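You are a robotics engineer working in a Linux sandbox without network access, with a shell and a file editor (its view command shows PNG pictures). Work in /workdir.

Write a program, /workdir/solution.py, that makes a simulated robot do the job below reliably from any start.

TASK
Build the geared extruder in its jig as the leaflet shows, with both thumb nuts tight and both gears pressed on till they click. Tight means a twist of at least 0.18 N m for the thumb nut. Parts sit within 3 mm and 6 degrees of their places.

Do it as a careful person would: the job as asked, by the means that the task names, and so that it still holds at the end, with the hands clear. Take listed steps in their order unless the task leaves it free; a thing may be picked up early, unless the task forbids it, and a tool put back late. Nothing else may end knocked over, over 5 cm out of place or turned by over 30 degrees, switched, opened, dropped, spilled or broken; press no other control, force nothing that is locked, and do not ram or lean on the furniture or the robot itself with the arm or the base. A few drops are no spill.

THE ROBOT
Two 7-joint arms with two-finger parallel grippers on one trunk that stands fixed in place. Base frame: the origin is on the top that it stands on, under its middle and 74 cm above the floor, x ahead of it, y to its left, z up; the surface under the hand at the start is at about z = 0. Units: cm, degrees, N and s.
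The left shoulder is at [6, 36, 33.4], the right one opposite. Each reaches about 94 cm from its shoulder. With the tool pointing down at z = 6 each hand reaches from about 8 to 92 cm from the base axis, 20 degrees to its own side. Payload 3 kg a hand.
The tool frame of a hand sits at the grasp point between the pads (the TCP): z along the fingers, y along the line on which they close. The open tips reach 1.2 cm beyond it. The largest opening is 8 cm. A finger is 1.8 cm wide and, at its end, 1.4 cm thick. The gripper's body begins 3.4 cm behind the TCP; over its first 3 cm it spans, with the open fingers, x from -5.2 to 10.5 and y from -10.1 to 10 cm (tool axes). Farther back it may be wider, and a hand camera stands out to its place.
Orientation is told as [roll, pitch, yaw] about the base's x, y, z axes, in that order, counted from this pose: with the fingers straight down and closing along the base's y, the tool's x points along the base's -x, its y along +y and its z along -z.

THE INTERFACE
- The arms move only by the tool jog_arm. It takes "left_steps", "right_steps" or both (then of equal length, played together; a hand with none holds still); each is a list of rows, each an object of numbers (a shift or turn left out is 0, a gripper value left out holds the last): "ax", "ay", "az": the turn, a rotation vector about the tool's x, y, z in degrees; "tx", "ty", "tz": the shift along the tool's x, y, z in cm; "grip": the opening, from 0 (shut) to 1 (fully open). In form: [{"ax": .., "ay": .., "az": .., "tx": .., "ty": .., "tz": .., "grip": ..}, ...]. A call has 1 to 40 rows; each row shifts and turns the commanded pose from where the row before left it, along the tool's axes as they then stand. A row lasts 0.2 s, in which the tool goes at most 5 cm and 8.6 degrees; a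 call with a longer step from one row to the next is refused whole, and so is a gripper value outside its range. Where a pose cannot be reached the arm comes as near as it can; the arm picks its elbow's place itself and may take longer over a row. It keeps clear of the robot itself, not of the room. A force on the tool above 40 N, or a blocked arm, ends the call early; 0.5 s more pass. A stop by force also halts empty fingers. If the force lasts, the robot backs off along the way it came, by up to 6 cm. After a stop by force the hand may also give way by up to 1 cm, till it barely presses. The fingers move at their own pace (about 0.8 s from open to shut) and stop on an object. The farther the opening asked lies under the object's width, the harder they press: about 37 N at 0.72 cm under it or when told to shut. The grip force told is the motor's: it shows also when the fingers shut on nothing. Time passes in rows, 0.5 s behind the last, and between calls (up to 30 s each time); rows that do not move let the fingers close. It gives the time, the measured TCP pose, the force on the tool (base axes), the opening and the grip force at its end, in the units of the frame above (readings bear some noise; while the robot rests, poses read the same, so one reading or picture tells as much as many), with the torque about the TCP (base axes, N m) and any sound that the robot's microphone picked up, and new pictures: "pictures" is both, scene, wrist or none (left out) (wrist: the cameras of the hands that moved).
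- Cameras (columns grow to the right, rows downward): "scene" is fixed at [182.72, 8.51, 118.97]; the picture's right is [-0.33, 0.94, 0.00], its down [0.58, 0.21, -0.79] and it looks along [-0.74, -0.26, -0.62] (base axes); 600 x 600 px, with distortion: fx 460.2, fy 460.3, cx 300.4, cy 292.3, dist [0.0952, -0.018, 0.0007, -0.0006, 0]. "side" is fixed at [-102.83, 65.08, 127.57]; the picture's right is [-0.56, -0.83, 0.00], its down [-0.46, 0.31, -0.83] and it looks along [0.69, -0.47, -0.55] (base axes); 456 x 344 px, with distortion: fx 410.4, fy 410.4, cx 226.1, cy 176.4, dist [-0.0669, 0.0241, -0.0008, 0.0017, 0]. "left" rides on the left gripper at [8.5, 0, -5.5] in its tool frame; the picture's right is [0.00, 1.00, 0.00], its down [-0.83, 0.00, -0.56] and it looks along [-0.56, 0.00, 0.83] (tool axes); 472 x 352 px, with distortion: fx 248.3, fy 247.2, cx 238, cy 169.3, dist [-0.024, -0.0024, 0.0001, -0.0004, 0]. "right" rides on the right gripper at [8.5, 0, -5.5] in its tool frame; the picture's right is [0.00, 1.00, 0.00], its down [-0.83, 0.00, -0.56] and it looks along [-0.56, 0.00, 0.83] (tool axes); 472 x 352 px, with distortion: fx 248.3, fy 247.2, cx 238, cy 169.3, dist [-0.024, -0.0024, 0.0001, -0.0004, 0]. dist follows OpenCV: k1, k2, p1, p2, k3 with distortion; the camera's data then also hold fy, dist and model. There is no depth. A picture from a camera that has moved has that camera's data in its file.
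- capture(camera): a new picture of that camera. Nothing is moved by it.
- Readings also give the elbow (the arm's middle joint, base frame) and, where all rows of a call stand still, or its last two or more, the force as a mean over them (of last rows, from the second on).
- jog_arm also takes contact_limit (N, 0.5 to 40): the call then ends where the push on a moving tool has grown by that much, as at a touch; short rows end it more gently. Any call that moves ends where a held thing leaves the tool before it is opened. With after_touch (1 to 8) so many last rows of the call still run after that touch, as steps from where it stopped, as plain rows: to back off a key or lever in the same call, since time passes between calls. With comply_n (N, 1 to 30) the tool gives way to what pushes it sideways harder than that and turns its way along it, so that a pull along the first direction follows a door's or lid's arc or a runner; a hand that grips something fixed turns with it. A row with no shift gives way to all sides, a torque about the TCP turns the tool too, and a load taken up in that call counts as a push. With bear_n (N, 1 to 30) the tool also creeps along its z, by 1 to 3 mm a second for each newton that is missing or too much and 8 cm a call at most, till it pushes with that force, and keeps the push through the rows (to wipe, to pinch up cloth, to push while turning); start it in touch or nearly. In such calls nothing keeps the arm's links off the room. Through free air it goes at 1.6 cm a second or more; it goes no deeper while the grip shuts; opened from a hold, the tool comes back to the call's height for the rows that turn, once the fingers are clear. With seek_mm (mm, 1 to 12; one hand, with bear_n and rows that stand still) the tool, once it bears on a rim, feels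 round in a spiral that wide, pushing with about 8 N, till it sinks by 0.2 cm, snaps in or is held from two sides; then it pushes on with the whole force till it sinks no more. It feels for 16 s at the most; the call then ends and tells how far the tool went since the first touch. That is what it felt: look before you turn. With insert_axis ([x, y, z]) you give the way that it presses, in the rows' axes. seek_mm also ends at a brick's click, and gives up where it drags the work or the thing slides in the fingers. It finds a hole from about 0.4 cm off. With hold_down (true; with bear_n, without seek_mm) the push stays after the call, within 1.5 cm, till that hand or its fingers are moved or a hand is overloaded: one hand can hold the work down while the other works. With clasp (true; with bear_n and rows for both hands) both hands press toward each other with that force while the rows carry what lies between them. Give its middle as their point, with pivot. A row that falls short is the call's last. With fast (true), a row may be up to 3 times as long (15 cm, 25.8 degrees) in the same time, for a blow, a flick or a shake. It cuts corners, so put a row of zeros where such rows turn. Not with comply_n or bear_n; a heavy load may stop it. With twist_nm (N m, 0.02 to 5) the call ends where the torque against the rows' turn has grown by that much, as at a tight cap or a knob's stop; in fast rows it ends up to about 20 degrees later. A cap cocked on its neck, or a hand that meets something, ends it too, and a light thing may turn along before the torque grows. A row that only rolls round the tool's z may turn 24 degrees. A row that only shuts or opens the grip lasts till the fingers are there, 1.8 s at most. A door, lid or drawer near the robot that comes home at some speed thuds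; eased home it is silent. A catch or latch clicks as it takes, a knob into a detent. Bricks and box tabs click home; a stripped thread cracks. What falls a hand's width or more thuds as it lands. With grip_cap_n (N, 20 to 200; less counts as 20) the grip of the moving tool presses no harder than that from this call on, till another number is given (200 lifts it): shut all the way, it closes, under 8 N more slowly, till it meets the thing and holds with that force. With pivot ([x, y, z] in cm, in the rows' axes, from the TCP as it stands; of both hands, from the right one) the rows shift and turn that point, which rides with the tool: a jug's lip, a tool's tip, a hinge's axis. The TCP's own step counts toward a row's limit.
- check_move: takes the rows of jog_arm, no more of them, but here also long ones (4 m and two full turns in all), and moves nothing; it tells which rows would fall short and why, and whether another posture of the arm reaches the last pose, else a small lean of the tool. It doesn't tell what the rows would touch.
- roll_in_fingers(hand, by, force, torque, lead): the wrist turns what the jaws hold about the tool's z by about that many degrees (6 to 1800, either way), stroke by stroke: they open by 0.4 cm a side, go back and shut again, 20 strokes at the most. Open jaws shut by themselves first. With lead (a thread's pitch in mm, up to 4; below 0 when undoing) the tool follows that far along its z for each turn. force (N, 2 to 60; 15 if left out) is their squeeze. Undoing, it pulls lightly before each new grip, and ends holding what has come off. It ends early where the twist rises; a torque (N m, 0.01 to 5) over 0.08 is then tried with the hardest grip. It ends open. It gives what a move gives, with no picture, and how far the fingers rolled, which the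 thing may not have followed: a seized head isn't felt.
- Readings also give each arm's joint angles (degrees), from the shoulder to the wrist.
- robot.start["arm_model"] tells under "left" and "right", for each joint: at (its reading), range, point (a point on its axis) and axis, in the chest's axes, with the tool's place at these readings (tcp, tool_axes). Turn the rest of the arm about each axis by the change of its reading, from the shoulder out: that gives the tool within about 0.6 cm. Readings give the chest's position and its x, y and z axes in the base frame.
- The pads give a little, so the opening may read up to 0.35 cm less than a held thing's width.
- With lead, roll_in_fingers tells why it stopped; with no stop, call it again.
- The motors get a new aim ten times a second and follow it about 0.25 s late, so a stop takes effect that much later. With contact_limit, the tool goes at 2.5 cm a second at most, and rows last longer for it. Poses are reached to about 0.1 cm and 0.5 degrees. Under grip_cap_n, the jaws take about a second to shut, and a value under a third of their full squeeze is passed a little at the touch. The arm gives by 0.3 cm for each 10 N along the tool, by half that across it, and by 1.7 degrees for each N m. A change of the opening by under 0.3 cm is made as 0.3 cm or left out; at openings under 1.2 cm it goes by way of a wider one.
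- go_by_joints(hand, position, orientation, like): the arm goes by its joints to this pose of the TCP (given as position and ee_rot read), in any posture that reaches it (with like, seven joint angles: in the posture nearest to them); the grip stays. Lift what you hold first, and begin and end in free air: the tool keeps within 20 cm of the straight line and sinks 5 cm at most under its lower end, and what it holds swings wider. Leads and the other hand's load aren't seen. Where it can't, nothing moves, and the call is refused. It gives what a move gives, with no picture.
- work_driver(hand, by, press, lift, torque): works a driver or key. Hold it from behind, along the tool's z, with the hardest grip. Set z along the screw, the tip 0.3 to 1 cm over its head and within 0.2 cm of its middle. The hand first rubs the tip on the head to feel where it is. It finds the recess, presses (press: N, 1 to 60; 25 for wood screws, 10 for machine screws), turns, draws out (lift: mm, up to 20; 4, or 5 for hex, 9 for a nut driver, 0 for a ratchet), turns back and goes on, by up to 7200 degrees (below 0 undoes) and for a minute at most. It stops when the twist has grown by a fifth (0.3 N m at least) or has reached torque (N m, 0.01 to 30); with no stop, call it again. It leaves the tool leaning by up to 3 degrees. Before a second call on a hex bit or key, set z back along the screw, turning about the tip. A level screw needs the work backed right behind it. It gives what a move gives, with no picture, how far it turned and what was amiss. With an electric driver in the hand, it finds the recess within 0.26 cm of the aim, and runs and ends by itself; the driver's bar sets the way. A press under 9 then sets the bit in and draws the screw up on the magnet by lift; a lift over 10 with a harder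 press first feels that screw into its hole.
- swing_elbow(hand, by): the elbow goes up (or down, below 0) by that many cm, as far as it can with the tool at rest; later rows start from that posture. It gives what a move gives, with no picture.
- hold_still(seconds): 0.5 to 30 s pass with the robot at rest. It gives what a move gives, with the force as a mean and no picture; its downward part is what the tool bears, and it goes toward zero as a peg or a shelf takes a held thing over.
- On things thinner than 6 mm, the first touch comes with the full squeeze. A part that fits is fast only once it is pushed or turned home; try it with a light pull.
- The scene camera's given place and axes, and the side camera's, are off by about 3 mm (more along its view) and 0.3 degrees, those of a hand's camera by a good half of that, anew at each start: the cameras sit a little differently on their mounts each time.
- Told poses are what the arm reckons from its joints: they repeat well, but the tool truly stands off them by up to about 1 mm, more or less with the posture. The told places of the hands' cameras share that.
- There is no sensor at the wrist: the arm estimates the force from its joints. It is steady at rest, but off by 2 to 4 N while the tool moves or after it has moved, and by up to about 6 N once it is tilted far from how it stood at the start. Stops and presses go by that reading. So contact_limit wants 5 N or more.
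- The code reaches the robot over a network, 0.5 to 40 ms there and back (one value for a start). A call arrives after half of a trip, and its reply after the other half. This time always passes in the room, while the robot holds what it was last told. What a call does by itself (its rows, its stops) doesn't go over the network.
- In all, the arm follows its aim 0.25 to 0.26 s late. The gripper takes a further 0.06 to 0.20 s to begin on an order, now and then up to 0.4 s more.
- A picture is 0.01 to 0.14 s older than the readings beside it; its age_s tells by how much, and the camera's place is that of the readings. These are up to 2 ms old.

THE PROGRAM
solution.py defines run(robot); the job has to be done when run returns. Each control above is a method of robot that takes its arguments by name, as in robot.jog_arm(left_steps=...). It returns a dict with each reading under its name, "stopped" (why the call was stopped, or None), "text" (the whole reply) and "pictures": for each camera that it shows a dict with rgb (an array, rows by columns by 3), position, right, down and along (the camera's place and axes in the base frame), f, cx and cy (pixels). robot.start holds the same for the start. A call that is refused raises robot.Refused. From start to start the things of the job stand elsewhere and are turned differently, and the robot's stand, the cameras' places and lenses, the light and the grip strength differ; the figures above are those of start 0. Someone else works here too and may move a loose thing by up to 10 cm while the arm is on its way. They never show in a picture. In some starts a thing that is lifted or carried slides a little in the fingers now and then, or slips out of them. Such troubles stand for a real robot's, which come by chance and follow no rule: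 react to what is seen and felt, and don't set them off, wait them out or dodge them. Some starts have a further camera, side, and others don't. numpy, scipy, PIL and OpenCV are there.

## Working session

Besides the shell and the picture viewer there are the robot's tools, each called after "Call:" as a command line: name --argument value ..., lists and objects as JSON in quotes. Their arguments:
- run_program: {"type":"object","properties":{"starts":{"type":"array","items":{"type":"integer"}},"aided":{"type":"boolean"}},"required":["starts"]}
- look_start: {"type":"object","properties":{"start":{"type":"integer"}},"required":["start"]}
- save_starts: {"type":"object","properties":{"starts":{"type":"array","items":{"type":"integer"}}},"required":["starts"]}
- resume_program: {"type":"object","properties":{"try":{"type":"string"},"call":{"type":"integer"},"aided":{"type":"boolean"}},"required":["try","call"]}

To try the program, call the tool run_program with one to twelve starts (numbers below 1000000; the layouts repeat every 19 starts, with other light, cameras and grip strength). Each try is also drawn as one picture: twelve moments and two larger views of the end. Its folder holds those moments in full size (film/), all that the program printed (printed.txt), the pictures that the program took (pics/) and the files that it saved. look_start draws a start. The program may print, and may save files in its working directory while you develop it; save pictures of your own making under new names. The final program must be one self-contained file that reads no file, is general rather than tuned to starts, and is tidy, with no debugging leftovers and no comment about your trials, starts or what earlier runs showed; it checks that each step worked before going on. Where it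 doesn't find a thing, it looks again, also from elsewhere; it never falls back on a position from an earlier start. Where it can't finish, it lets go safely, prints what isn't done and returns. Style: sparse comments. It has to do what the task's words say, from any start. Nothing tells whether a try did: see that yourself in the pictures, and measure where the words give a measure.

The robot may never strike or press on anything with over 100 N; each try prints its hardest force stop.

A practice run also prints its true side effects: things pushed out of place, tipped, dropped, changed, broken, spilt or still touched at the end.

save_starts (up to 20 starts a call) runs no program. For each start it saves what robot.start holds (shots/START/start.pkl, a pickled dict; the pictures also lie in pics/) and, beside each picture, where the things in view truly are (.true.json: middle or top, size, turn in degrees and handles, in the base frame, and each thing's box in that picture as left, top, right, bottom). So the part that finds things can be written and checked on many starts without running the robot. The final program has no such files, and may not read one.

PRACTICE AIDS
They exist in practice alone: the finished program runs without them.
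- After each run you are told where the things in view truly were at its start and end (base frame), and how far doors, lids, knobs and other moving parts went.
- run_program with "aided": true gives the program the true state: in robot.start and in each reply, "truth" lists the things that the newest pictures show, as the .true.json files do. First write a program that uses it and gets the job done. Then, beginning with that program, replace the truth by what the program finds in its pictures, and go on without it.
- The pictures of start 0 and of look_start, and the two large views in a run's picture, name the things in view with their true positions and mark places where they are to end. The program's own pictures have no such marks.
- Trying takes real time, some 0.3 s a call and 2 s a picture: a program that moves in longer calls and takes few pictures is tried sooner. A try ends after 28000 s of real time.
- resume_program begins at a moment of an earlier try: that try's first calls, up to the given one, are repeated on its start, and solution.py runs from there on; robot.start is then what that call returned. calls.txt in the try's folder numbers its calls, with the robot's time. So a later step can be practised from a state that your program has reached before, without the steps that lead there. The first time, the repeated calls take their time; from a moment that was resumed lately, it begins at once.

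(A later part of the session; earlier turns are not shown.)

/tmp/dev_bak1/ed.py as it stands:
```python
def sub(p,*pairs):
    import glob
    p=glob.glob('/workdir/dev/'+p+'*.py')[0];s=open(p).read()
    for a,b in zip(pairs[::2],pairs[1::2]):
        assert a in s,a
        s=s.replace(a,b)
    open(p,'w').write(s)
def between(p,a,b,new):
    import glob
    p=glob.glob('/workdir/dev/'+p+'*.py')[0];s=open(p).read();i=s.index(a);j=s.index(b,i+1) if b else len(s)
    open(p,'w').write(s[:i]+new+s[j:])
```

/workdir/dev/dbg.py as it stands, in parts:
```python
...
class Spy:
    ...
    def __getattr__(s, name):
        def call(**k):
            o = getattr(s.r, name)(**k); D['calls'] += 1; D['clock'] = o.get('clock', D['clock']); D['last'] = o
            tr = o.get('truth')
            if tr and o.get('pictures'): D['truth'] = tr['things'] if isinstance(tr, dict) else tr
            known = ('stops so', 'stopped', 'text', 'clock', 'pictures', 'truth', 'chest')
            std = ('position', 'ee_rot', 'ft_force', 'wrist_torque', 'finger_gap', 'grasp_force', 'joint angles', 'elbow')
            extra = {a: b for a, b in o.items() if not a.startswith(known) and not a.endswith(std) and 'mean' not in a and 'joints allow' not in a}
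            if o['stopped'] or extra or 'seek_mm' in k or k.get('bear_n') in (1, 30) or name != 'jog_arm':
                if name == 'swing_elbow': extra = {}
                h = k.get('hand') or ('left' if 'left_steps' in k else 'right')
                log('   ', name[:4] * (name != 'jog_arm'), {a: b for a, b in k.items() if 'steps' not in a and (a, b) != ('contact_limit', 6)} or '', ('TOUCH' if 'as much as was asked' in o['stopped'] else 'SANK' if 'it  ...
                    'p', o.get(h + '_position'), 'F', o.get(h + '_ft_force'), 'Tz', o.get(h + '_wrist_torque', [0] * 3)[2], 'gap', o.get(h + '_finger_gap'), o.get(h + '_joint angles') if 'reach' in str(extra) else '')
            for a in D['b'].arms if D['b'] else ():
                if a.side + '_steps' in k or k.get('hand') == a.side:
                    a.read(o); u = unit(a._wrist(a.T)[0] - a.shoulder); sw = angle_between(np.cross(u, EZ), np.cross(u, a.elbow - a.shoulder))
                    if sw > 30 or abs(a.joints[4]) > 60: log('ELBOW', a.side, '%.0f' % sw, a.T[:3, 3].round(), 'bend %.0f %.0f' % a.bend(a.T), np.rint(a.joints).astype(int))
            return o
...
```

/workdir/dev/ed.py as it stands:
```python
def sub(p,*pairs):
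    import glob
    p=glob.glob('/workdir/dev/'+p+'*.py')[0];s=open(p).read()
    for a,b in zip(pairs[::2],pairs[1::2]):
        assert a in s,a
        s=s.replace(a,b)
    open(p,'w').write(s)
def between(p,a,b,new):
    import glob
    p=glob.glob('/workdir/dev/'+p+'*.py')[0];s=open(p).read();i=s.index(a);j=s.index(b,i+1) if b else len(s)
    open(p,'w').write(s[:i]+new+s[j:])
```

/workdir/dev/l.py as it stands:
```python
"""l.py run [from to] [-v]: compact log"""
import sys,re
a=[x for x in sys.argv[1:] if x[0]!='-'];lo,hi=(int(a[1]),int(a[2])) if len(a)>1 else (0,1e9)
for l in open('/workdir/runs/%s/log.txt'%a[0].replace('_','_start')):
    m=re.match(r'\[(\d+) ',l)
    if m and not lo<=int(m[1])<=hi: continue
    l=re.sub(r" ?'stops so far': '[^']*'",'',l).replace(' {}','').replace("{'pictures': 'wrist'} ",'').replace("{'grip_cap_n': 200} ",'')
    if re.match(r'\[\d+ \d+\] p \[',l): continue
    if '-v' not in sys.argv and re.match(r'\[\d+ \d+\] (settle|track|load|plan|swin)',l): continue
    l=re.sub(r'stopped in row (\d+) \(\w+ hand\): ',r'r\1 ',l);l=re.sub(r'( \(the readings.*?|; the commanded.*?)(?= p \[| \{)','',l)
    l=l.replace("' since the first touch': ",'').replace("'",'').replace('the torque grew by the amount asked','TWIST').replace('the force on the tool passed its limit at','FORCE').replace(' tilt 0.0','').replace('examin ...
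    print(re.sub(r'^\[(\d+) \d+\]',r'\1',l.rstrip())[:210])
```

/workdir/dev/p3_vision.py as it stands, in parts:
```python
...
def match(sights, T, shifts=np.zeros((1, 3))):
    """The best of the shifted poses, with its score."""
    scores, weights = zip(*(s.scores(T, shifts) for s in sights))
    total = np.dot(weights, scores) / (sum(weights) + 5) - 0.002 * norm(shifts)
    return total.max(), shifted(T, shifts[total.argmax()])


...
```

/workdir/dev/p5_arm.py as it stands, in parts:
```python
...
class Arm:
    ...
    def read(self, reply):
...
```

Call:
run_program --starts '[20,21,25,29,31,33,34,35,36,37,22,24]' --aided true

```text
start 20: the program ran to its end; ended at 1314 s after 534 calls; force stops 0; side effects: none; picture: runs/030_start20/film.png
truly, at the start (base frame, cm): extruder motor middle [40.8, -2.3, 4.0], turned -130.0 degrees; sealed bearing middle [75.7, -3.0, 2.0], turned -180.0 degrees; drive shaft middle [64.2, -3.0, 3.4], turned -180.0 degrees; idler arm middle [64.7, -10.1, 1.8], turned 173.0 degrees; sealed bearing middle [70.2, -3.0, 2.0], turned -180.0 degrees; idler spring middle [80.3, -12.2, 1.4], turned -8.0 degrees; filament guide middle [67.4, 14.6, 1.8], turned 55.0 degrees; cover plate middle [47.7, -9.0, 2.1], turned -180.0 degrees; thumb nut middle [25.7, 11.4, 1.6], turned 50.0 degrees; thumb nut middle [55.2, 13.9, 1.6], turned 146.0 degrees; small gear middle [46.3, -16.8, 1.9], turned 135.0 degrees; large gear middle [33.9, 12.0, 1.9], turned -109.0 degrees; extruder leaflet middle [50.7, -30.3, 13.3], turned -178.0 degrees; extruder kit board middle [47.7, -1.5, 1.0], turned -180.0 degrees; extruder frame middle [47.7, 6.0, 3.6], turned -180.0 degrees
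truly, at the end (base frame, cm): extruder motor middle [51.0, 5.9, 4.5], turned 0.0 degrees; sealed bearing middle [44.5, 5.9, 4.2], turned 106.0 degrees; drive shaft middle [46.5, 5.9, 5.5], turned -106.0 degrees; idler arm middle [44.1, 6.7, 4.0], turned 178.0 degrees; sealed bearing middle [46.5, 5.9, 3.4], turned -114.0 degrees; idler spring middle [42.3, 7.9, 3.6], turned 0.0 degrees; filament guide middle [45.9, 8.7, 4.0], turned 180.0 degrees; cover plate middle [47.7, 5.9, 5.5], turned 180.0 degrees; thumb nut middle [54.3, 5.9, 6.6], turned 79.0 degrees; thumb nut middle [41.2, 6.0, 6.6], turned -159.0 degrees; small gear middle [51.0, 5.9, 7.0], turned -130.0 degrees; large gear middle [46.5, 5.9, 7.0], turned -25.0 degrees; extruder leaflet middle [50.7, -30.3, 13.3], turned -178.0 degrees
The extruder is built.
built 12

start 21: the program ran to its end; ended at 1127 s after 495 calls; force stops 0; side effects: none; picture: runs/030_start21/film.png
truly, at the start (base frame, cm): extruder motor middle [60.6, -10.5, 4.0], turned -153.0 degrees; sealed bearing middle [75.7, -3.0, 2.0], turned 180.0 degrees; drive shaft middle [64.2, -3.0, 3.4], turned 180.0 degrees; idler arm middle [80.8, 3.1, 1.8], turned 154.0 degrees; sealed bearing middle [70.2, -3.0, 2.0], turned 180.0 degrees; idler spring middle [52.8, 13.0, 1.4], turned -93.0 degrees; filament guide middle [76.0, -11.9, 1.8], turned -158.0 degrees; cover plate middle [47.7, -9.0, 2.1], turned -180.0 degrees; thumb nut middle [42.8, -16.2, 1.6], turned -103.0 degrees; thumb nut middle [19.8, 11.5, 1.6], turned -120.0 degrees; small gear middle [20.1, 6.1, 1.9], turned -83.0 degrees; large gear middle [31.7, -5.6, 1.9], turned 44.0 degrees; extruder leaflet middle [47.7, -29.5, 13.3],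 turned 180.0 degrees; extruder kit board middle [47.7, -1.5, 1.0], turned -180.0 degrees; extruder frame middle [47.7, 6.0, 3.6], turned -180.0 degrees
truly, at the end (base frame, cm): extruder motor middle [50.9, 5.9, 4.5], turned -90.0 degrees; sealed bearing middle [75.7, -3.0, 2.0], turned -180.0 degrees; drive shaft middle [46.4, 5.9, 5.5], turned -104.0 degrees; idler arm middle [46.7, -1.9, 1.8], turned -90.0 degrees; sealed bearing middle [46.4, 5.9, 3.4], turned -125.0 degrees; filament guide middle [76.0, -11.9, 1.8], turned -158.0 degrees; cover plate middle [47.7, -9.0, 2.1], turned -180.0 degrees; thumb nut middle [42.8, -16.2, 1.6], turned -103.0 degrees; thumb nut middle [19.8, 11.5, 1.6], turned -120.0 degrees; small gear middle [20.1, 6.1, 1.9], turned -83.0 degrees; large gear middle [31.7, -5.6, 1.9], turned 44.0 degrees; extruder leaflet middle [47.7, -29.5, 13.3], turned 180.0 degrees
Stopped: the idler arm could not be built in.
Not done: idler arm, idler bearing, spring, filament guide, cover plate, first thumb nut, second thumb nut, small gear, large gear.
built 3

start 25: the program ran to its end; ended at 1294 s after 512 calls; force stops 0; side effects: none; picture: runs/030_start25/film.png
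truly, at the start (base frame, cm): extruder motor middle [65.6, 12.3, 4.0], turned -95.0 degrees; sealed bearing middle [75.7, -3.0, 2.0], turned 180.0 degrees; drive shaft middle [64.2, -3.0, 3.4], turned 180.0 degrees; idler arm middle [58.0, 15.0, 1.8], turned 9.0 degrees; sealed bearing middle [70.2, -3.0, 2.0], turned 180.0 degrees; idler spring middle [61.8, 0.1, 1.4], turned -6.0 degrees; filament guide middle [60.5, -13.2, 1.8], turned -123.0 degrees; cover plate middle [47.7, -9.0, 2.1], turned -180.0 degrees; thumb nut middle [42.0, -2.8, 1.6], turned -112.0 degrees; thumb nut middle [36.1, -14.4, 1.6], turned 47.0 degrees; small gear middle [52.8, 13.9, 1.9], turned -46.0 degrees; large gear middle [19.1, -8.3, 1.9], turned 145.0 degrees; extruder frame middle [47.7, 6.0, 3.6], turned -180.0 degrees; extruder leaflet middle [50.0, -31.6, 13.3], turned -180.0 degrees; extruder kit board middle [47.7, -1.5, 1.0], turned -180.0 degrees
truly, at the end (base frame, cm): extruder motor middle [51.0, 5.9, 4.5], turned 0.0 degrees; sealed bearing middle [44.5, 5.9, 4.2], turned 108.0 degrees; drive shaft middle [46.5, 5.9, 5.5], turned -105.0 degrees; idler arm middle [44.2, 6.7, 4.0], turned 177.0 degrees; idler spring middle [42.3, 8.0, 3.6], turned 0.0 degrees; filament guide middle [46.0, 8.7, 4.0], turned 180.0 degrees; cover plate middle [47.8, 5.9, 5.5], turned -180.0 degrees; thumb nut middle [41.3, 6.0, 6.6], turned -61.0 degrees; thumb nut middle [54.4, 5.9, 6.6], turned -65.0 degrees; small gear middle [51.0, 5.9, 7.0], turned 27.0 degrees; large gear middle [46.5, 5.9, 7.0], turned -99.0 degrees; extruder leaflet middle [50.0, -31.6, 13.3], turned -180.0 degrees
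The extruder is built.
built 12

start 29: the program ran to its end; ended at 434 s after 105 calls; force stops 0; side effects: none; picture: runs/030_start29/film.png
truly, at the start (base frame, cm): extruder motor middle [75.9, -14.3, 4.0], turned 154.0 degrees; sealed bearing middle [75.7, -3.0, 2.0], turned -180.0 degrees; drive shaft middle [64.2, -3.0, 3.4], turned -180.0 degrees; idler arm middle [56.4, -1.2, 1.8], turned 104.0 degrees; sealed bearing middle [70.2, -3.0, 2.0], turned -180.0 degrees; idler spring middle [80.1, -4.7, 1.4], turned 162.0 degrees; filament guide middle [59.9, 7.4, 1.8], turned -95.0 degrees; cover plate middle [47.7, -9.0, 2.1], turned -180.0 degrees; thumb nut middle [16.7, -0.7, 1.6], turned -67.0 degrees; thumb nut middle [14.4, -11.6, 1.6], turned -63.0 degrees; small gear middle [15.5, 10.6, 1.9], turned -167.0 degrees; large gear middle [27.7, 9.5, 1.9], turned 71.0 degrees; extruder leaflet middle [50.1, -30.5, 13.3], turned 180.0 degrees; extruder frame middle [47.7, 6.0, 3.6], turned -180.0 degrees; extruder kit board middle [47.7, -1.5, 1.0], turned -180.0 degrees
truly, at the end (base frame, cm): extruder motor middle [75.9, -14.3, 4.0], turned 154.0 degrees; sealed bearing middle [75.7, -3.0, 2.0], turned -180.0 degrees; drive shaft middle [64.2, -3.0, 3.4], turned -180.0 degrees; idler arm middle [56.4, -1.2, 1.8], turned 104.0 degrees; sealed bearing middle [70.2, -3.0, 2.0], turned -180.0 degrees; idler spring middle [80.1, -4.7, 1.4], turned 162.0 degrees; filament guide middle [59.9, 7.4, 1.8], turned -95.0 degrees; cover plate middle [47.7, -9.0, 2.1], turned -180.0 degrees; thumb nut middle [16.7, -0.7, 1.6], turned -67.0 degrees; thumb nut middle [14.4, -11.6, 1.6], turned -63.0 degrees; small gear middle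 [15.5, 10.6, 1.9], turned -167.0 degrees; large gear middle [27.7, 9.5, 1.9], turned 71.0 degrees; extruder leaflet middle [50.1, -30.5, 13.3], turned 180.0 degrees
motor: the arm did not get there (None)
motor: the arm did not get there (None)
motor: the arm did not get there (None)
motor: the arm did not get there (None)
motor: the arm did not get there (None)
motor: the arm did not get there (None)
motor: the arm did not get there (None)
motor: the arm did not get there (None)
Stopped: the motor could not be built in.
Not done: motor, shaft bearing, drive shaft, idler arm, idler bearing, spring, filament guide, cover plate, first thumb nut, second thumb nut, small gear, large gear.
built 0

start 31: the program ran to its end; ended at 1464 s after 549 calls; force stops 0; side effects: none; picture: runs/030_start31/film.png
truly, at the start (base frame, cm): extruder motor middle [75.5, -10.2, 4.0], turned -19.0 degrees; sealed bearing middle [75.7, -3.0, 2.0], turned 180.0 degrees; drive shaft middle [64.2, -3.0, 3.4], turned 180.0 degrees; idler arm middle [65.2, 9.5, 2.2], turned 29.0 degrees; sealed bearing middle [70.2, -3.0, 2.0], turned 180.0 degrees; idler spring middle [84.2, -3.1, 0.6], turned 21.0 degrees; filament guide middle [76.3, 0.9, 1.8], turned -174.0 degrees; cover plate middle [47.7, -9.0, 2.1], turned -180.0 degrees; thumb nut middle [47.8, -15.4, 1.6], turned -9.0 degrees; thumb nut middle [35.0, 7.7, 1.6], turned -118.0 degrees; small gear middle [27.9, -11.3, 1.9], turned -50.0 degrees; large gear middle [17.0, -6.9, 1.9], turned -78.0 degrees; extruder leaflet middle [49.3, -30.8, 13.3], turned -179.0 degrees; extruder kit board middle [47.7, -1.5, 1.0], turned -180.0 degrees; extruder frame middle [47.7, 6.0, 3.6], turned -180.0 degrees
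truly, at the end (base frame, cm): extruder motor middle [51.1, 6.1, 4.5], turned -91.0 degrees; sealed bearing middle [44.5, 6.0, 4.2], turned 106.0 degrees; drive shaft middle [46.6, 6.1, 5.5], turned 104.0 degrees; idler arm middle [44.1, 6.8, 4.0], turned -178.0 degrees; sealed bearing middle [46.6, 6.1, 3.4], turned 120.0 degrees; idler spring middle [42.2, 8.1, 3.6], turned 180.0 degrees; filament guide middle [46.1, 8.8, 4.0], turned -179.0 degrees; cover plate middle [47.8, 6.0, 5.5], turned 180.0 degrees; thumb nut middle [54.4, 6.0, 6.6], turned -135.0 degrees; thumb nut middle [41.3, 6.0, 6.6], turned -122.0 degrees; small gear middle [51.1, 6.1, 7.0], turned 66.0 degrees; large gear middle [46.6, 6.1, 7.0], turned 111.0 degrees; extruder leaflet middle [49.3, -30.8, 13.3], turned -179.0 degrees
large gear: it slipped out of the fingers
large gear: it slipped out of the fingers
The extruder is built.
built 12

start 33: the program ran to its end; ended at 860 s after 345 calls; force stops 0; side effects: none; picture: runs/030_start33/film.png
truly, at the start (base frame, cm): extruder motor middle [67.9, -15.3, 4.0], turned -88.0 degrees; sealed bearing middle [75.7, -3.0, 2.0], turned -180.0 degrees; drive shaft middle [64.2, -3.0, 3.4], turned -180.0 degrees; idler arm middle [62.3, -10.7, 1.8], turned 90.0 degrees; sealed bearing middle [70.2, -3.0, 2.0], turned -180.0 degrees; idler spring middle [78.9, 2.7, 1.4], turned -82.0 degrees; filament guide middle [55.3, -14.9, 1.8], turned -91.0 degrees; cover plate middle [47.7, -9.0, 2.1], turned -180.0 degrees; thumb nut middle [44.4, -15.4, 1.6], turned 124.0 degrees; thumb nut middle [43.0, 12.9, 1.6], turned -27.0 degrees; small gear middle [26.8, 7.8, 1.9], turned 158.0 degrees; large gear middle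 [17.4, 13.6, 1.9], turned -151.0 degrees; extruder leaflet middle [45.0, -30.9, 13.3], turned 180.0 degrees; extruder frame middle [47.7, 6.0, 3.6], turned -180.0 degrees; extruder kit board middle [47.7, -1.5, 1.0], turned -180.0 degrees
truly, at the end (base frame, cm): extruder motor middle [50.9, 6.1, 4.5], turned 0.0 degrees; sealed bearing middle [44.4, 6.1, 4.2], turned 101.0 degrees; drive shaft middle [46.5, 6.1, 5.5], turned -100.0 degrees; idler arm middle [44.1, 6.8, 4.0], turned 180.0 degrees; sealed bearing middle [46.5, 6.1, 3.4], turned -109.0 degrees; idler spring middle [42.0, 8.1, 3.6], turned 1.0 degrees; filament guide middle [45.9, 8.8, 4.0], turned 180.0 degrees; cover plate middle [48.2, -2.1, 1.1], turned -180.0 degrees; thumb nut middle [44.4, -15.4, 1.6], turned 124.0 degrees; thumb nut middle [43.0, 12.9, 1.6], turned -27.0 degrees; small gear middle [26.8, 7.8, 1.9], turned 158.0 degrees; large gear middle [17.4, 13.6, 1.9], turned -151.0 degrees; extruder leaflet middle [45.0, -30.9, 13.3], turned 180.0 degrees
idler arm: it slipped out of the fingers
cover plate: it slipped out of the fingers
cover plate: the fingers cannot get at it
cover plate: the fingers cannot get at it
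cover plate: the fingers cannot get at it
cover plate: the fingers cannot get at it
cover plate: the fingers cannot get at it
cover plate: the fingers cannot get at it
cover plate: the fingers cannot get at it
Stopped: the cover plate could not be built in.
Not done: cover plate, first thumb nut, second thumb nut, small gear, large gear.
built 7

start 34: the program ran to its end; ended at 638 s after 236 calls; force stops 0; side effects: none; picture: runs/030_start34/film.png
truly, at the start (base frame, cm): extruder motor middle [40.7, -1.3, 4.0], turned -175.0 degrees; sealed bearing middle [75.7, -3.0, 2.0], turned -180.0 degrees; drive shaft middle [64.2, -3.0, 3.4], turned -180.0 degrees; idler arm middle [73.1, 10.1, 2.0], turned -32.0 degrees; sealed bearing middle [70.2, -3.0, 2.0], turned -180.0 degrees; idler spring middle [65.5, 7.0, 1.4], turned -72.0 degrees; filament guide middle [66.0, -7.8, 1.8], turned 56.0 degrees; cover plate middle [47.7, -9.0, 2.1], turned -180.0 degrees; thumb nut middle [20.4, -15.3, 1.6], turned -149.0 degrees; thumb nut middle [56.6, 12.9, 1.6], turned -156.0 degrees; small gear middle [49.0, -15.0, 1.9], turned 93.0 degrees; large gear middle [20.3, -6.1, 1.9], turned 170.0 degrees; extruder leaflet middle [45.2, -31.1, 13.3], turned 178.0 degrees; extruder frame middle [47.7, 6.0, 3.6], turned -180.0 degrees; extruder kit board middle [47.7, -1.5, 1.0], turned -180.0 degrees
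truly, at the end (base frame, cm): extruder motor middle [50.9, 6.0, 4.5], turned -90.0 degrees; sealed bearing middle [75.7, -3.0, 2.0], turned -180.0 degrees; idler arm middle [36.0, -5.0, 1.5], turned 107.0 degrees; sealed bearing middle [46.4, 6.0, 3.4], turned -113.0 degrees; filament guide middle [66.0, -7.8, 1.8], turned 56.0 degrees; cover plate middle [47.7, -9.0, 2.1], turned -180.0 degrees; thumb nut middle [20.4, -15.3, 1.6], turned -149.0 degrees; thumb nut middle [56.6, 12.9, 1.6], turned -156.0 degrees; small gear middle [49.0, -15.0, 1.9], turned 93.0 degrees; large gear middle [20.3, -6.1, 1.9], turned 170.0 degrees; extruder leaflet middle [45.2, -31.1, 13.3], turned 178.0 degrees
idler arm: it does not go in
idler arm: the fingers did not close on it
idler arm: the fingers did not close on it
idler arm: the fingers did not close on it
idler arm: the fingers did not close on it
idler arm: the fingers did not close on it
idler arm: the fingers did not close on it
idler arm: the fingers did not close on it
Stopped: the idler arm could not be built in.
Not done: idler arm, idler bearing, spring, filament guide, cover plate, first thumb nut, second thumb nut, small gear, large gear.
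built 3

start 35: the program ran to its end; ended at 1256 s after 498 calls; force stops 0; side effects: none; picture: runs/030_start35/film.png
truly, at the start (base frame, cm): extruder motor middle [41.6, 14.9, 4.0], turned -174.0 degrees; sealed bearing middle [75.7, -3.0, 2.0], turned -180.0 degrees; drive shaft middle [64.2, -3.0, 3.4], turned -180.0 degrees; idler arm middle [75.0, -19.4, 1.6], turned -60.0 degrees; sealed bearing middle [70.2, -3.0, 2.0], turned -180.0 degrees; idler spring middle [63.3, 1.6, 1.4], turned 30.0 degrees; filament guide middle [71.3, 11.1, 1.8], turned 128.0 degrees; cover plate middle [47.7, -9.0, 2.1], turned -180.0 degrees; thumb nut middle [34.1, 12.6, 1.6], turned 84.0 degrees; thumb nut middle [15.9, 1.1, 1.6], turned 122.0 degrees; small gear middle [27.9, 2.0, 1.9], turned 13.0 degrees; large gear middle [26.8, -13.2, 1.9], turned 176.0 degrees; extruder leaflet middle [49.1, -31.5, 13.3], turned -179.0 degrees; extruder kit board middle [47.7, -1.5, 1.0], turned -180.0 degrees; extruder frame middle [47.7, 6.0, 3.6], turned -180.0 degrees
truly, at the end (base frame, cm): extruder motor middle [51.0, 6.0, 4.5], turned -90.0 degrees; sealed bearing middle [44.5, 6.0, 4.2], turned 102.0 degrees; drive shaft middle [46.6, 6.0, 5.5], turned -105.0 degrees; idler arm middle [44.2, 6.8, 4.0], turned 178.0 degrees; sealed bearing middle [46.5, 6.0, 3.4], turned -125.0 degrees; idler spring middle [42.2, 8.0, 3.6], turned 1.0 degrees; filament guide middle [46.0, 8.8, 4.0], turned 180.0 degrees; cover plate middle [47.8, 6.0, 5.5], turned -180.0 degrees; thumb nut middle [41.3, 6.1, 6.6], turned 129.0 degrees; thumb nut middle [54.4, 6.0, 6.6], turned 161.0 degrees; small gear middle [51.0, 6.0, 7.0], turned -98.0 degrees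; large gear middle [46.6, 6.0, 7.0], turned -69.0 degrees; extruder leaflet middle [49.1, -31.5, 13.3], turned -179.0 degrees
The extruder is built.
built 12

start 36: the program ran to its end; ended at 1519 s after 576 calls; force stops 0; side effects: none; picture: runs/030_start36/film.png
truly, at the start (base frame, cm): extruder motor middle [54.0, 14.6, 4.0], turned -95.0 degrees; sealed bearing middle [75.7, -3.0, 2.0], turned 180.0 degrees; drive shaft middle [64.2, -3.0, 3.4], turned 180.0 degrees; idler arm middle [58.7, -12.2, 1.8], turned -10.0 degrees; sealed bearing middle [70.2, -3.0, 2.0], turned 180.0 degrees; idler spring middle [79.1, -9.3, 1.4], turned 96.0 degrees; filament guide middle [68.6, 11.6, 1.8], turned -37.0 degrees; cover plate middle [47.7, -9.0, 2.1], turned -180.0 degrees; thumb nut middle [35.5, -11.4, 1.6], turned -99.0 degrees; thumb nut middle [15.9, -13.8, 1.6], turned 84.0 degrees; small gear middle [37.6, -0.3, 1.9], turned -109.0 degrees; large gear middle [17.0, 6.9, 1.9], turned -86.0 degrees; extruder leaflet middle [49.8, -30.7, 13.3], turned 179.0 degrees; extruder frame middle [47.7, 6.0, 3.6], turned -180.0 degrees; extruder kit board middle [47.7, -1.5, 1.0], turned -180.0 degrees
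truly, at the end (base frame, cm): extruder motor middle [51.0, 6.1, 4.5], turned 180.0 degrees; sealed bearing middle [44.4, 6.0, 4.2], turned 114.0 degrees; drive shaft middle [46.4, 6.1, 5.5], turned 13.0 degrees; idler arm middle [44.1, 6.8, 4.0], turned 179.0 degrees; sealed bearing middle [46.4, 6.1, 3.4], turned 30.0 degrees; idler spring middle [42.0, 8.2, 3.6], turned 180.0 degrees; filament guide middle [45.9, 8.8, 4.0], turned -180.0 degrees; cover plate middle [47.7, 6.1, 5.5], turned 180.0 degrees; thumb nut middle [41.2, 6.1, 6.6], turned 164.0 degrees; thumb nut middle [54.3, 6.1, 6.6], turned 131.0 degrees; small gear middle [51.0, 6.1, 7.0], turned -131.0 degrees; large gear middle [46.4, 6.1, 7.0], turned 156.0 degrees; extruder leaflet middle [49.8, -30.7, 13.3], turned 179.0 degrees
The extruder is built.
built 12

start 37: the program ran to its end; ended at 1335 s after 518 calls; force stops 0; side effects: none; picture: runs/030_start37/film.png
truly, at the start (base frame, cm): extruder motor middle [53.0, 14.3, 4.0], turned -41.0 degrees; sealed bearing middle [75.7, -3.0, 2.0], turned -180.0 degrees; drive shaft middle [64.2, -3.0, 3.4], turned -180.0 degrees; idler arm middle [76.4, 8.6, 2.6], turned -146.0 degrees; sealed bearing middle [70.2, -3.0, 2.0], turned -180.0 degrees; idler spring middle [76.8, -9.6, 1.4], turned -6.0 degrees; filament guide middle [59.8, 0.9, 1.8], turned -128.0 degrees; cover plate middle [47.7, -9.0, 2.1], turned -180.0 degrees; thumb nut middle [59.9, 6.7, 1.6], turned -89.0 degrees; thumb nut middle [38.3, -14.2, 1.6], turned 170.0 degrees; small gear middle [32.3, -6.4, 1.9], turned 93.0 degrees; large gear middle [19.9, -7.0, 1.9], turned 162.0 degrees; extruder leaflet middle [45.6, -31.3, 13.3], turned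 180.0 degrees; extruder kit board middle [47.7, -1.5, 1.0], turned -180.0 degrees; extruder frame middle [47.7, 6.0, 3.6], turned -180.0 degrees
truly, at the end (base frame, cm): extruder motor middle [50.8, 6.1, 4.5], turned 0.0 degrees; sealed bearing middle [44.3, 6.2, 4.2], turned 104.0 degrees; drive shaft middle [46.3, 6.1, 5.5], turned -106.0 degrees; idler arm middle [44.0, 6.9, 4.0], turned 179.0 degrees; sealed bearing middle [46.4, 6.1, 3.4], turned -107.0 degrees; idler spring middle [42.0, 8.0, 3.6], turned 0.0 degrees; filament guide middle [45.9, 8.9, 4.0], turned 180.0 degrees; cover plate middle [47.6, 6.2, 5.5], turned 180.0 degrees; thumb nut middle [41.1, 6.1, 6.6], turned -112.0 degrees; thumb nut middle [54.2, 6.1, 6.6], turned 78.0 degrees; small gear middle [50.8, 6.1, 7.0], turned -157.0 degrees; large gear middle [46.3, 6.1, 7.0], turned -81.0 degrees; extruder leaflet middle [45.6, -31.3, 13.3], turned 180.0 degrees
The extruder is built.
built 12

start 22: the program ran to its end; ended at 1455 s after 558 calls; force stops 0; side effects: none; picture: runs/030_start22/film.png
truly, at the start (base frame, cm): extruder motor middle [69.6, -15.2, 4.0], turned -33.0 degrees; sealed bearing middle [75.7, -3.0, 2.0], turned -180.0 degrees; drive shaft middle [64.2, -3.0, 3.4], turned 180.0 degrees; idler arm middle [79.3, 14.2, 1.8], turned 123.0 degrees; sealed bearing middle [70.2, -3.0, 2.0], turned -180.0 degrees; idler spring middle [56.0, 0.5, 1.4], turned 63.0 degrees; filament guide middle [46.0, -14.9, 1.8], turned -123.0 degrees; cover plate middle [47.7, -9.0, 2.1], turned -180.0 degrees; thumb nut middle [14.6, 10.9, 1.6], turned 42.0 degrees; thumb nut middle [24.2, -16.6, 1.6], turned -136.0 degrees; small gear middle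 [41.1, -3.1, 1.9], turned 45.0 degrees; large gear middle [13.5, -8.4, 1.8], turned 71.0 degrees; extruder leaflet middle [46.1, -30.7, 13.3], turned -178.0 degrees; extruder kit board middle [47.7, -1.5, 1.0], turned -180.0 degrees; extruder frame middle [47.7, 6.0, 3.6], turned -180.0 degrees
truly, at the end (base frame, cm): extruder motor middle [50.9, 5.9, 4.5], turned 90.0 degrees; sealed bearing middle [44.4, 5.9, 4.2], turned 108.0 degrees; drive shaft middle [46.4, 5.9, 5.5], turned -45.0 degrees; idler arm middle [44.1, 6.7, 4.0], turned 178.0 degrees; sealed bearing middle [46.4, 5.9, 3.4], turned -60.0 degrees; idler spring middle [42.2, 7.9, 3.6], turned 0.0 degrees; filament guide middle [45.9, 8.7, 4.0], turned -180.0 degrees; cover plate middle [47.7, 5.9, 5.5], turned -180.0 degrees; thumb nut middle [41.2, 6.0, 6.6], turned 61.0 degrees; thumb nut middle [54.3, 6.0, 6.6], turned -52.0 degrees; small gear middle [50.9, 5.9, 7.0], turned -24.0 degrees; large gear middle [46.4, 5.9, 7.0], turned 34.0 degrees; extruder leaflet middle [46.1, -30.7, 13.3], turned -178.0 degrees
The extruder is built.
built 12

start 24: the program ran to its end; ended at 1464 s after 565 calls; force stops 0; side effects: none; picture: runs/030_start24/film.png
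truly, at the start (base frame, cm): extruder motor middle [52.4, 15.0, 4.0], turned -69.0 degrees; sealed bearing middle [75.7, -3.0, 2.0], turned -180.0 degrees; drive shaft middle [64.2, -3.0, 3.4], turned -180.0 degrees; idler arm middle [84.8, 7.5, 1.2], turned -19.0 degrees; sealed bearing middle [70.2, -3.0, 2.0], turned -180.0 degrees; idler spring middle [66.1, 10.2, 1.7], turned -74.0 degrees; filament guide middle [65.5, -10.5, 1.8], turned -146.0 degrees; cover plate middle [47.7, -9.0, 2.1], turned -180.0 degrees; thumb nut middle [27.9, -1.3, 1.6], turned 172.0 degrees; thumb nut middle [37.9, 13.4, 1.6], turned -28.0 degrees; small gear middle [30.8, -8.0, 1.9], turned -78.0 degrees; large gear middle [18.2, 13.0, 1.9], turned -87.0 degrees; extruder leaflet middle [47.4, -29.9, 13.3], turned -179.0 degrees; extruder kit board middle [47.7, -1.5, 1.0], turned -180.0 degrees; extruder frame middle [47.7, 6.0, 3.6], turned -180.0 degrees
truly, at the end (base frame, cm): extruder motor middle [51.0, 6.2, 4.5], turned 0.0 degrees; sealed bearing middle [44.4, 6.1, 4.2], turned 116.0 degrees; drive shaft middle [46.5, 6.0, 5.5], turned -102.0 degrees; idler arm middle [44.1, 6.8, 4.0], turned 180.0 degrees; sealed bearing middle [46.5, 6.1, 3.4], turned -117.0 degrees; idler spring middle [42.2, 8.1, 3.6], turned -180.0 degrees; filament guide middle [46.0, 8.8, 4.0], turned 180.0 degrees; cover plate middle [47.8, 6.1, 5.5], turned -180.0 degrees; thumb nut middle [54.4, 6.1, 6.6], turned -106.0 degrees; thumb nut middle [41.3, 6.1, 6.6], turned 11.0 degrees; small gear middle [51.0, 6.1, 7.0], turned -159.0 degrees; large gear middle [46.5, 6.0, 7.0], turned 153.0 degrees; extruder leaflet middle [47.4, -29.9, 13.3], turned -179.0 degrees
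cover plate: it slipped out of the fingers
large gear: it slipped out of the fingers
The extruder is built.
built 12
```

```bash
cd /workdir; cp -r dev /tmp/dev030; python3 dev/l.py 030_21 0 1000 -v | awk '/STEP 3/{f=1} f' | grep -E "plan|ex idler" | head -13 | cut -c1-160; echo; python3 dev/l.py 030_29 21 62 -v | grep -v -E "spot|settle" | head -16| cut -c1-220; echo;  python3 dev/l.py 030_34 0 1000 -v | awk '/STEP 3/{f=1} f' | grep -v -E "settle|track|>>" | head -36 | cut -c1-160
```

```text
114 plan 10.40 left gap 2.1 yaw -114 lean 23 tips [0. 2.89 0.48] via [46.76 -4.8 0.8] yaw 0.0
118 ex idler arm 0.74 [79.59 0.55 0.84] yaw -25.9 | true [80.8 3.0 1.8] yaw 154.0 tilt 0 err [0.04 0.11 0.04]
118 plan 10.74 left gap 2.5 yaw 154 lean 15 tips [0.04 5.85 1.01] via [49.62 -1.94 0.8] yaw 90.0
133 plan 9.26 left gap 2.5 yaw -90 lean 0 tips [-0.06 5.85 1.2] via [49.24 -0.52 0.8] yaw 120.0
137 ex idler arm 0.71 [49.59 -1.88 0.83] yaw 89.6 | true [46.7 -2.0 1.8] yaw -90.0 tilt 0 err [0.03 0.14 0.03]
137 plan 9.48 left gap 2.5 yaw -90 lean 15 tips [0.04 5.85 1.01] via [49.62 -1.94 0.8] yaw 90.0
152 plan 9.26 left gap 2.5 yaw -90 lean 0 tips [-0.06 5.85 1.2] via [49.24 -0.52 0.8] yaw 120.0
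156 ex idler arm 0.72 [49.59 -2.01 0.78] yaw 89.7 | true [46.8 -2.0 1.8] yaw -90.0 tilt 0 err [-0.07 0.01 -0.02]
156 plan 9.48 left gap 2.5 yaw -90 lean 15 tips [0.04 5.85 1.01] via [49.62 -1.94 0.8] yaw 90.0
171 plan 9.48 left gap 2.5 yaw -90 lean 15 tips [0.04 5.85 1.01] via [49.62 -1.94 0.8] yaw 90.0
175 ex idler arm 0.70 [49.59 -1.91 0.83] yaw 89.3 | true [46.7 -1.9 1.8] yaw -91.0 tilt 0 err [0.04 0.03 0.02]
175 plan 9.48 left gap 2.5 yaw -91 lean 15 tips [0.04 5.85 1.01] via [49.62 -1.94 0.8] yaw 90.0
190 plan 9.48 left gap 2.5 yaw -90 lean 15 tips [0.04 5.85 1.01] via [49.62 -1.94 0.8] yaw 90.0

21 {head pan tilt: [2.2 61.4]} p [68.75 0.01 20.94] F [-1.2 -0.4 -0.6] Tz 0.08 gap 7.99
21 === STEP 0 motor real 152
21 plan 2.38 left gap 5.6 yaw -82 lean 15 tips [-0.42 0. 2.06] via [34.74 -5. 0.74] yaw -90.0
22 {head pan tilt: [2.2 61.4]} p [40.71 -7.35 13.75] F [1.3 -1.3 -0.5] Tz 0.09 gap 7.99
23 {head pan tilt: [2.2 61.4]} p [40.74 -7.35 13.75] F [1.3 -1.3 -0.6] Tz 0.1 gap 7.99
24 {head pan tilt: [2.2 61.4]} p [41.33 -7.12 13.8] F [-0.1 -1.4 -1.3] Tz -0.11 gap 7.99
25 {head pan tilt: [2.2 61.4]} p [41.32 -7.13 13.8] F [-0.1 -1.4 -1.4] Tz -0.11 gap 7.99
25 ex motor 0.25 [43.28 -9.07 2.07] yaw 85.1 tilt 24.2 | true [75.9 -14.3 4.0] yaw 154.0 tilt 0 err [-32.76 6.53 1.]
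25 >> search
26 {head pan tilt: [2.2 61.4]} p [41.23 -11.0 20.9] F [0.3 -2.4 -0.5] Tz -0.19 gap 7.99
27 {head pan tilt: [2.2 61.4]} p [41.25 -10.99 20.9] F [0.3 -2.4 -0.5] Tz -0.17 gap 7.99
28 {head pan tilt: [2.2 61.4]} p [41.23 -0.95 20.9] F [1.9 -2.5 -0.3] Tz -0.08 gap 7.99
29 {head pan tilt: [2.2 61.4]} p [41.23 -0.95 20.9] F [2.0 -2.8 -0.3] Tz -0.08 gap 7.99
30 {head pan tilt: [2.2 61.4]} p [48.85 5.3 13.73] F [0.6 -1.9 -0.1] Tz 0.12 gap 7.99
31 {head pan tilt: [2.2 61.4]} p [48.85 5.26 13.79] F [0.9 -2.1 -0.4] Tz 0.08 gap 7.99
32 {head pan tilt: [2.2 61.4]} p [49.23 5.73 13.76] F [0.8 -2.3 -1.0] Tz -0.01 gap 7.99

104 === STEP 3 idler arm real 451
104 plan 2.86 left gap 2.8 yaw 61 lean 19 direct
105 {head pan tilt: [-8.9 60.5]} p [73.14 10.25 9.3] F [0.2 0.4 0.6] Tz 0.17 gap 8.0
106 {head pan tilt: [-8.9 60.5]} p [73.13 10.22 9.32] F [0.2 0.4 0.7] Tz 0.17 gap 8.0
107 {head pan tilt: [-8.9 60.5]} p [73.57 10.13 9.24] F [-0.5 -0.1 -0.3] Tz 0.28 gap 8.0
108 swin {hand: left by: 30} p [73.58 10.15 9.26] F [0.2 -0.2 -0.3] Tz 0.16 gap 8.0
109 {head pan tilt: [-8.9 60.5]} p [73.58 10.14 9.25] F [0.3 -0.2 -0.3] Tz 0.16 gap 8.0
109 ex idler arm 0.51 [75.01 12.32 1.07] yaw 148.6 | true [73.1 10.1 2.0] yaw -32.0 tilt 40 err [0.42 -0.21 0.06]
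109 plan 0.93 left gap 2.8 yaw 59 lean 0 direct
110 {head pan tilt: [-8.9 60.5]} p [75.22 12.61 6.01] F [0.3 -1.4 -0.9] Tz 0.18 gap 8.0
111 {head pan tilt: [-8.9 60.5]} p [75.21 12.62 6.0] F [0.4 -1.4 -0.9] Tz 0.18 gap 8.0
112 {head pan tilt: [-8.9 60.5]} p [75.22 12.62 6.0] F [-0.3 -0.1 -0.5] Tz -0.01 gap 2.77
113 {head pan tilt: [-8.9 60.5]} p [75.07 12.64 4.51] F [0.2 -0.2 -0.3] Tz 0.04 gap 2.77
114 {head pan tilt: [-8.9 60.5]} p [75.05 12.67 2.53] F [0.4 0.6 0.5] Tz -0.14 gap 2.77
115 {head pan tilt: [-8.9 60.5]} p [75.04 12.67 2.53] F [0.2 0.6 0.5] Tz -0.14 gap 1.45
116 {head pan tilt: [-8.9 60.5]} p [75.06 12.71 5.54] F [-0.1 0.3 -1.0] Tz 0.05 gap 1.45
117 {head pan tilt: [-8.9 60.5]} p [75.06 12.71 5.52] F [-0.1 0.2 -1.0] Tz 0.05 gap 1.45
117 load gap 1.45 score 0.45 change [0.01 -0. -0.] [0. -0. 0.02] | true [73.1 10.1 5.0] yaw -31.0 tilt 39 err [0.29 -0.16 0.05]
118 {head pan tilt: [-8.9 60.5]} p [44.1 3.44 8.01] F [0.9 -0.1 -0.1] Tz 0.3 gap 1.45
119 {head pan tilt: [-8.9 60.5]} p [44.09 3.45 8.0] F [0.9 0.0 0.0] Tz 0.31 gap 1.45
119 load gap 1.45 score 0.43 change [0. -0.01 -0.] [0. -0. 0.06] | true [44.5 6.7 7.5] yaw 180.0 tilt 40 err [-0.38 -0.01 0.04]
120 {head pan tilt: [-8.9 60.5]} p [44.05 3.54 6.31] F [0.0 -0.6 -0.3] Tz 0.15 gap 1.45
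121 TOUCH {head pan tilt: [-8.9 60.5]} p [44.09 3.5 6.09] F [1.8 -0.4 0.7] Tz 0.02 gap 1.44
122 {bear_n: 9 seek_mm: 3} SANK {[0.13 -0.02 -0.56] head pan tilt: [-8.9 60.5]} p [44.33 3.46 5.46] F [2.8 0.2 -0.9] Tz -0.06 gap 1.41
123 {bear_n: 9 seek_mm: 4} SANK {[0.04 0.0 -0.01] head pan tilt: [-8.9 60.5]} p [44.4 3.48 5.36] F [0.9 0.4 -0.1] Tz -0.03 gap 1.38
124 {head pan tilt: [-8.9 60.5]} p [44.34 3.42 7.96] F [0.5 -1.1 -0.8] Tz 0.1 gap 1.38
125 {head pan tilt: [-8.9 60.5]} p [44.06 3.54 7.99] F [0.8 0.3 -0.5] Tz 0.01 gap 1.38
126 {head pan tilt: [-8.9 60.5]} p [44.05 3.55 7.96] F [0.9 0.4 -0.6] Tz 0.01 gap 1.38
126 load gap 1.38 score 0.45 change [-0. -0.01 0.25] [-0. -14.17 0.07] | true [44.5 6.7 7.5] yaw 179.0 tilt 48 err [-0.42 0.08 -0.26]
127 {head pan tilt: [-8.9 60.5]} p [44.14 3.31 5.91] F [2.0 -1.1 3.4] Tz 0.17 gap 1.38
128 {head pan tilt: [-8.9 60.5]} p [44.15 3.31 5.9] F [3.9 -1.0 5.2] Tz 0.18 gap 1.38
129 TOUCH {head pan tilt: [-8.9 60.5]} p [44.23 3.33 5.79] F [0.2 -1.2 0.3] Tz 0.18 gap 1.38
130 {bear_n: 9 seek_mm: 3} SANK {[0.07 -0.02 -0.28] head pan tilt: [-8.9 60.5]} p [44.4 3.27 5.27] F [1.9 0.7 0.1] Tz 0.15 gap 1.38
131 {bear_n: 9 seek_mm: 4} SANK {[-0.07 -0.02 0.0] head pan tilt: [-8.9 60.5]} p [44.34 3.25 5.28] F [-1.5 -0.4 0.7] Tz 0.17 gap 1.38
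132 {head pan tilt: [-8.9 60.5]} p [44.47 3.35 7.41] F [-0.1 0.2 -1.9] Tz 0.21 gap 1.38
133 {head pan tilt: [-8.9 60.5]} p [43.99 3.43 7.41] F [0.8 0.8 -0.6] Tz 0.32 gap 1.38
```

```bash
cd /workdir && sed -i "s/'truth', 'chest')/'truth', 'chest', 'head')/" dev/dbg.py && python3 - <<'E'
exec(open('dev/ed.py').read())
sub('l',"    if re.match(r'\\[\\d+ \\d+\\] p \\['","    l=re.sub(r\" ?'head pan,? tilt': \\[.*?\\]\",'',l).replace(' {}','');l=re.sub(r\"\\] \\{'(grip_cap_n|twist_nm|bear_n)': (200|20|0.25|0.4|12|21|5)\\} p\",'] p',l)\n    if re.match(r'\\[\\d+ \\d+\\] p \\['")
E
python3 dev/l.py 030_29 21 62 -v | grep -v -E "spot [^m]|settle" | head -16| cut -c1-220; echo;  python3 dev/l.py 030_34 140 200 -v | grep -v -E "settle|track|>>" | head -16 | cut -c1-160;python3 dev/l.py 030_34 21 21 | grep idler; echo; python3 dev/l.py 030_33 0 1000 -v | awk '/STEP 8/{f=1} f' | grep -v -E "settle|track|>>" | head -16 | cut -c1-160
```

```text
21 {head pan tilt: [2.2 61.4]} p [68.75 0.01 20.94] F [-1.2 -0.4 -0.6] Tz 0.08 gap 7.99
21 spot motor 0.34 [42.09 -8.8 3.17] yaw 94.4 tilt 29.5
21 === STEP 0 motor real 152
21 plan 2.38 left gap 5.6 yaw -82 lean 15 tips [-0.42 0. 2.06] via [34.74 -5. 0.74] yaw -90.0
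22 {head pan tilt: [2.2 61.4]} p [40.71 -7.35 13.75] F [1.3 -1.3 -0.5] Tz 0.09 gap 7.99
23 {head pan tilt: [2.2 61.4]} p [40.74 -7.35 13.75] F [1.3 -1.3 -0.6] Tz 0.1 gap 7.99
24 {head pan tilt: [2.2 61.4]} p [41.33 -7.12 13.8] F [-0.1 -1.4 -1.3] Tz -0.11 gap 7.99
25 {head pan tilt: [2.2 61.4]} p [41.32 -7.13 13.8] F [-0.1 -1.4 -1.4] Tz -0.11 gap 7.99
25 ex motor 0.25 [43.28 -9.07 2.07] yaw 85.1 tilt 24.2 | true [75.9 -14.3 4.0] yaw 154.0 tilt 0 err [-32.76 6.53 1.]
25 >> search
26 {head pan tilt: [2.2 61.4]} p [41.23 -11.0 20.9] F [0.3 -2.4 -0.5] Tz -0.19 gap 7.99
27 {head pan tilt: [2.2 61.4]} p [41.25 -10.99 20.9] F [0.3 -2.4 -0.5] Tz -0.17 gap 7.99
28 {head pan tilt: [2.2 61.4]} p [41.23 -0.95 20.9] F [1.9 -2.5 -0.3] Tz -0.08 gap 7.99
29 {head pan tilt: [2.2 61.4]} p [41.23 -0.95 20.9] F [2.0 -2.8 -0.3] Tz -0.08 gap 7.99
29 spot motor 0.45 [49.28 2.07 5.98] yaw 62.0 tilt 90.0
30 {head pan tilt: [2.2 61.4]} p [48.85 5.3 13.73] F [0.6 -1.9 -0.1] Tz 0.12 gap 7.99

140 {head pan tilt: [-8.9 60.5]} p [34.7 -8.21 2.54] F [-0.4 0.7 0.1] Tz 0.1 gap 1.38
141 TOUCH {head pan tilt: [-8.9 60.5]} p [34.69 -8.23 2.45] F [-1.2 0.2 0.7] Tz 0.05 gap 1.38
142 {head pan tilt: [-8.9 60.5]} p [34.69 -8.23 2.44] F [-0.8 0.0 0.2] Tz 0.05 gap 2.36
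143 {head pan tilt: [-8.9 60.5]} p [34.65 -8.22 5.99] F [1.5 0.8 -0.7] Tz 0.09 gap 2.36
144 {head pan tilt: [-8.9 60.5]} p [34.65 -8.22 5.98] F [1.4 0.7 -0.6] Tz 0.09 gap 8.0
144 plan 0.34 left gap 2.8 yaw -91 lean 0 direct
145 {head pan tilt: [-8.9 60.5]} p [34.81 -4.62 9.81] F [-0.2 -0.3 -0.9] Tz -0.12 gap 8.0
146 {head pan tilt: [-8.9 60.5]} p [34.81 -4.65 9.79] F [-0.3 -0.5 -0.8] Tz -0.1 gap 8.0
147 {head pan tilt: [-8.9 60.5]} p [35.01 -5.0 9.77] F [0.6 0.5 -0.4] Tz 0.18 gap 8.0
148 {head pan tilt: [-8.9 60.5]} p [35.0 -5.01 9.79] F [1.4 0.1 -0.2] Tz 0.17 gap 8.0
148 ex idler arm 0.47 [35.82 -2.13 1.46] yaw 179.4 tilt 90.0 | true [36.0 -5.0 1.5] yaw 107.0 tilt 90 err [-1.2 0.03 -0.04]
148 plan 40.08 left gap 2.5 yaw -1 lean 0 tips [0.54 5.85 2.] via [37.6 -5.99 1.5] yaw 90.0 tilt 90.0
149 {head pan tilt: [-8.9 60.5]} p [33.86 -7.91 5.25] F [1.1 0.2 0.0] Tz 0.05 gap 8.0
150 {head pan tilt: [-8.9 60.5]} p [33.85 -7.9 5.27] F [1.0 0.2 -0.2] Tz 0.05 gap 8.0
151 {head pan tilt: [-8.9 60.5]} p [33.85 -7.9 5.26] F [1.0 0.2 -0.2] Tz 0.04 gap 2.5
152 {head pan tilt: [-8.9 60.5]} p [33.84 -7.93 3.71] F [-0.5 0.8 0.1] Tz 0.23 gap 2.5
21 spot idler arm 0.47 [75.04 12.45 1.49] yaw 150.0 tilt 28.0

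271 === STEP 8 cover plate real 1139
271 plan 0.34 left gap 5.8 yaw -0 lean 0 direct
275 ex cover plate 0.43 [47.65 -9.07 1.79] yaw -0.1 | true [47.7 -9.0 2.1] yaw -180.0 tilt 0 err [-0.05 -0.07 -0.01]
275 plan 0.34 left gap 5.8 yaw -0 lean 0 direct
283 load gap 4.33 score 0.49 change [-0.01 -0.01 -0.] [-0. -0.1 -0.14] | true [47.7 -8.9 5.1] yaw -180.0 tilt 0 err [-0.03 -0.02 -0.02]
284 STOP:r11 the held thing left the tool p [48.78 0.92 10.13] F [0.9 -3.5 2.8] Tz -0.14 gap 0.62
284 PRINT cover plate: it slipped out of the fingers
287 plan 0.34 left gap 5.8 yaw 0 lean 0 direct
291 ex cover plate 0.15 [47.09 0.23 8.04] yaw 98.7 | true [48.2 -2.1 1.1] yaw -180.0 tilt 0 err [-1.11 2.33 7.24]
295 spot cover plate 0.41 [48.15 -2.2 0.71] yaw 0.0
299 ex cover plate 0.43 [48.12 -2.18 0.8] yaw 0.1 | true [48.2 -2.1 1.1] yaw -180.0 tilt 0 err [-0.08 -0.08 -0.]
299 plan NONE
299 PRINT cover plate: the fingers cannot get at it
302 plan NONE
306 ex cover plate 0.43 [48.16 -2.19 0.77] yaw 0.1 | true [48.2 -2.1 1.1] yaw -180.0 tilt 0 err [-0.04 -0.09 -0.03]
306 plan NONETraceback (most recent call last):
  File "<stdin>", line 2, in <module>
  File "<string>", line 5, in sub
AssertionError:     if re.match(r'\[\d+ \d+\] p \['
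```

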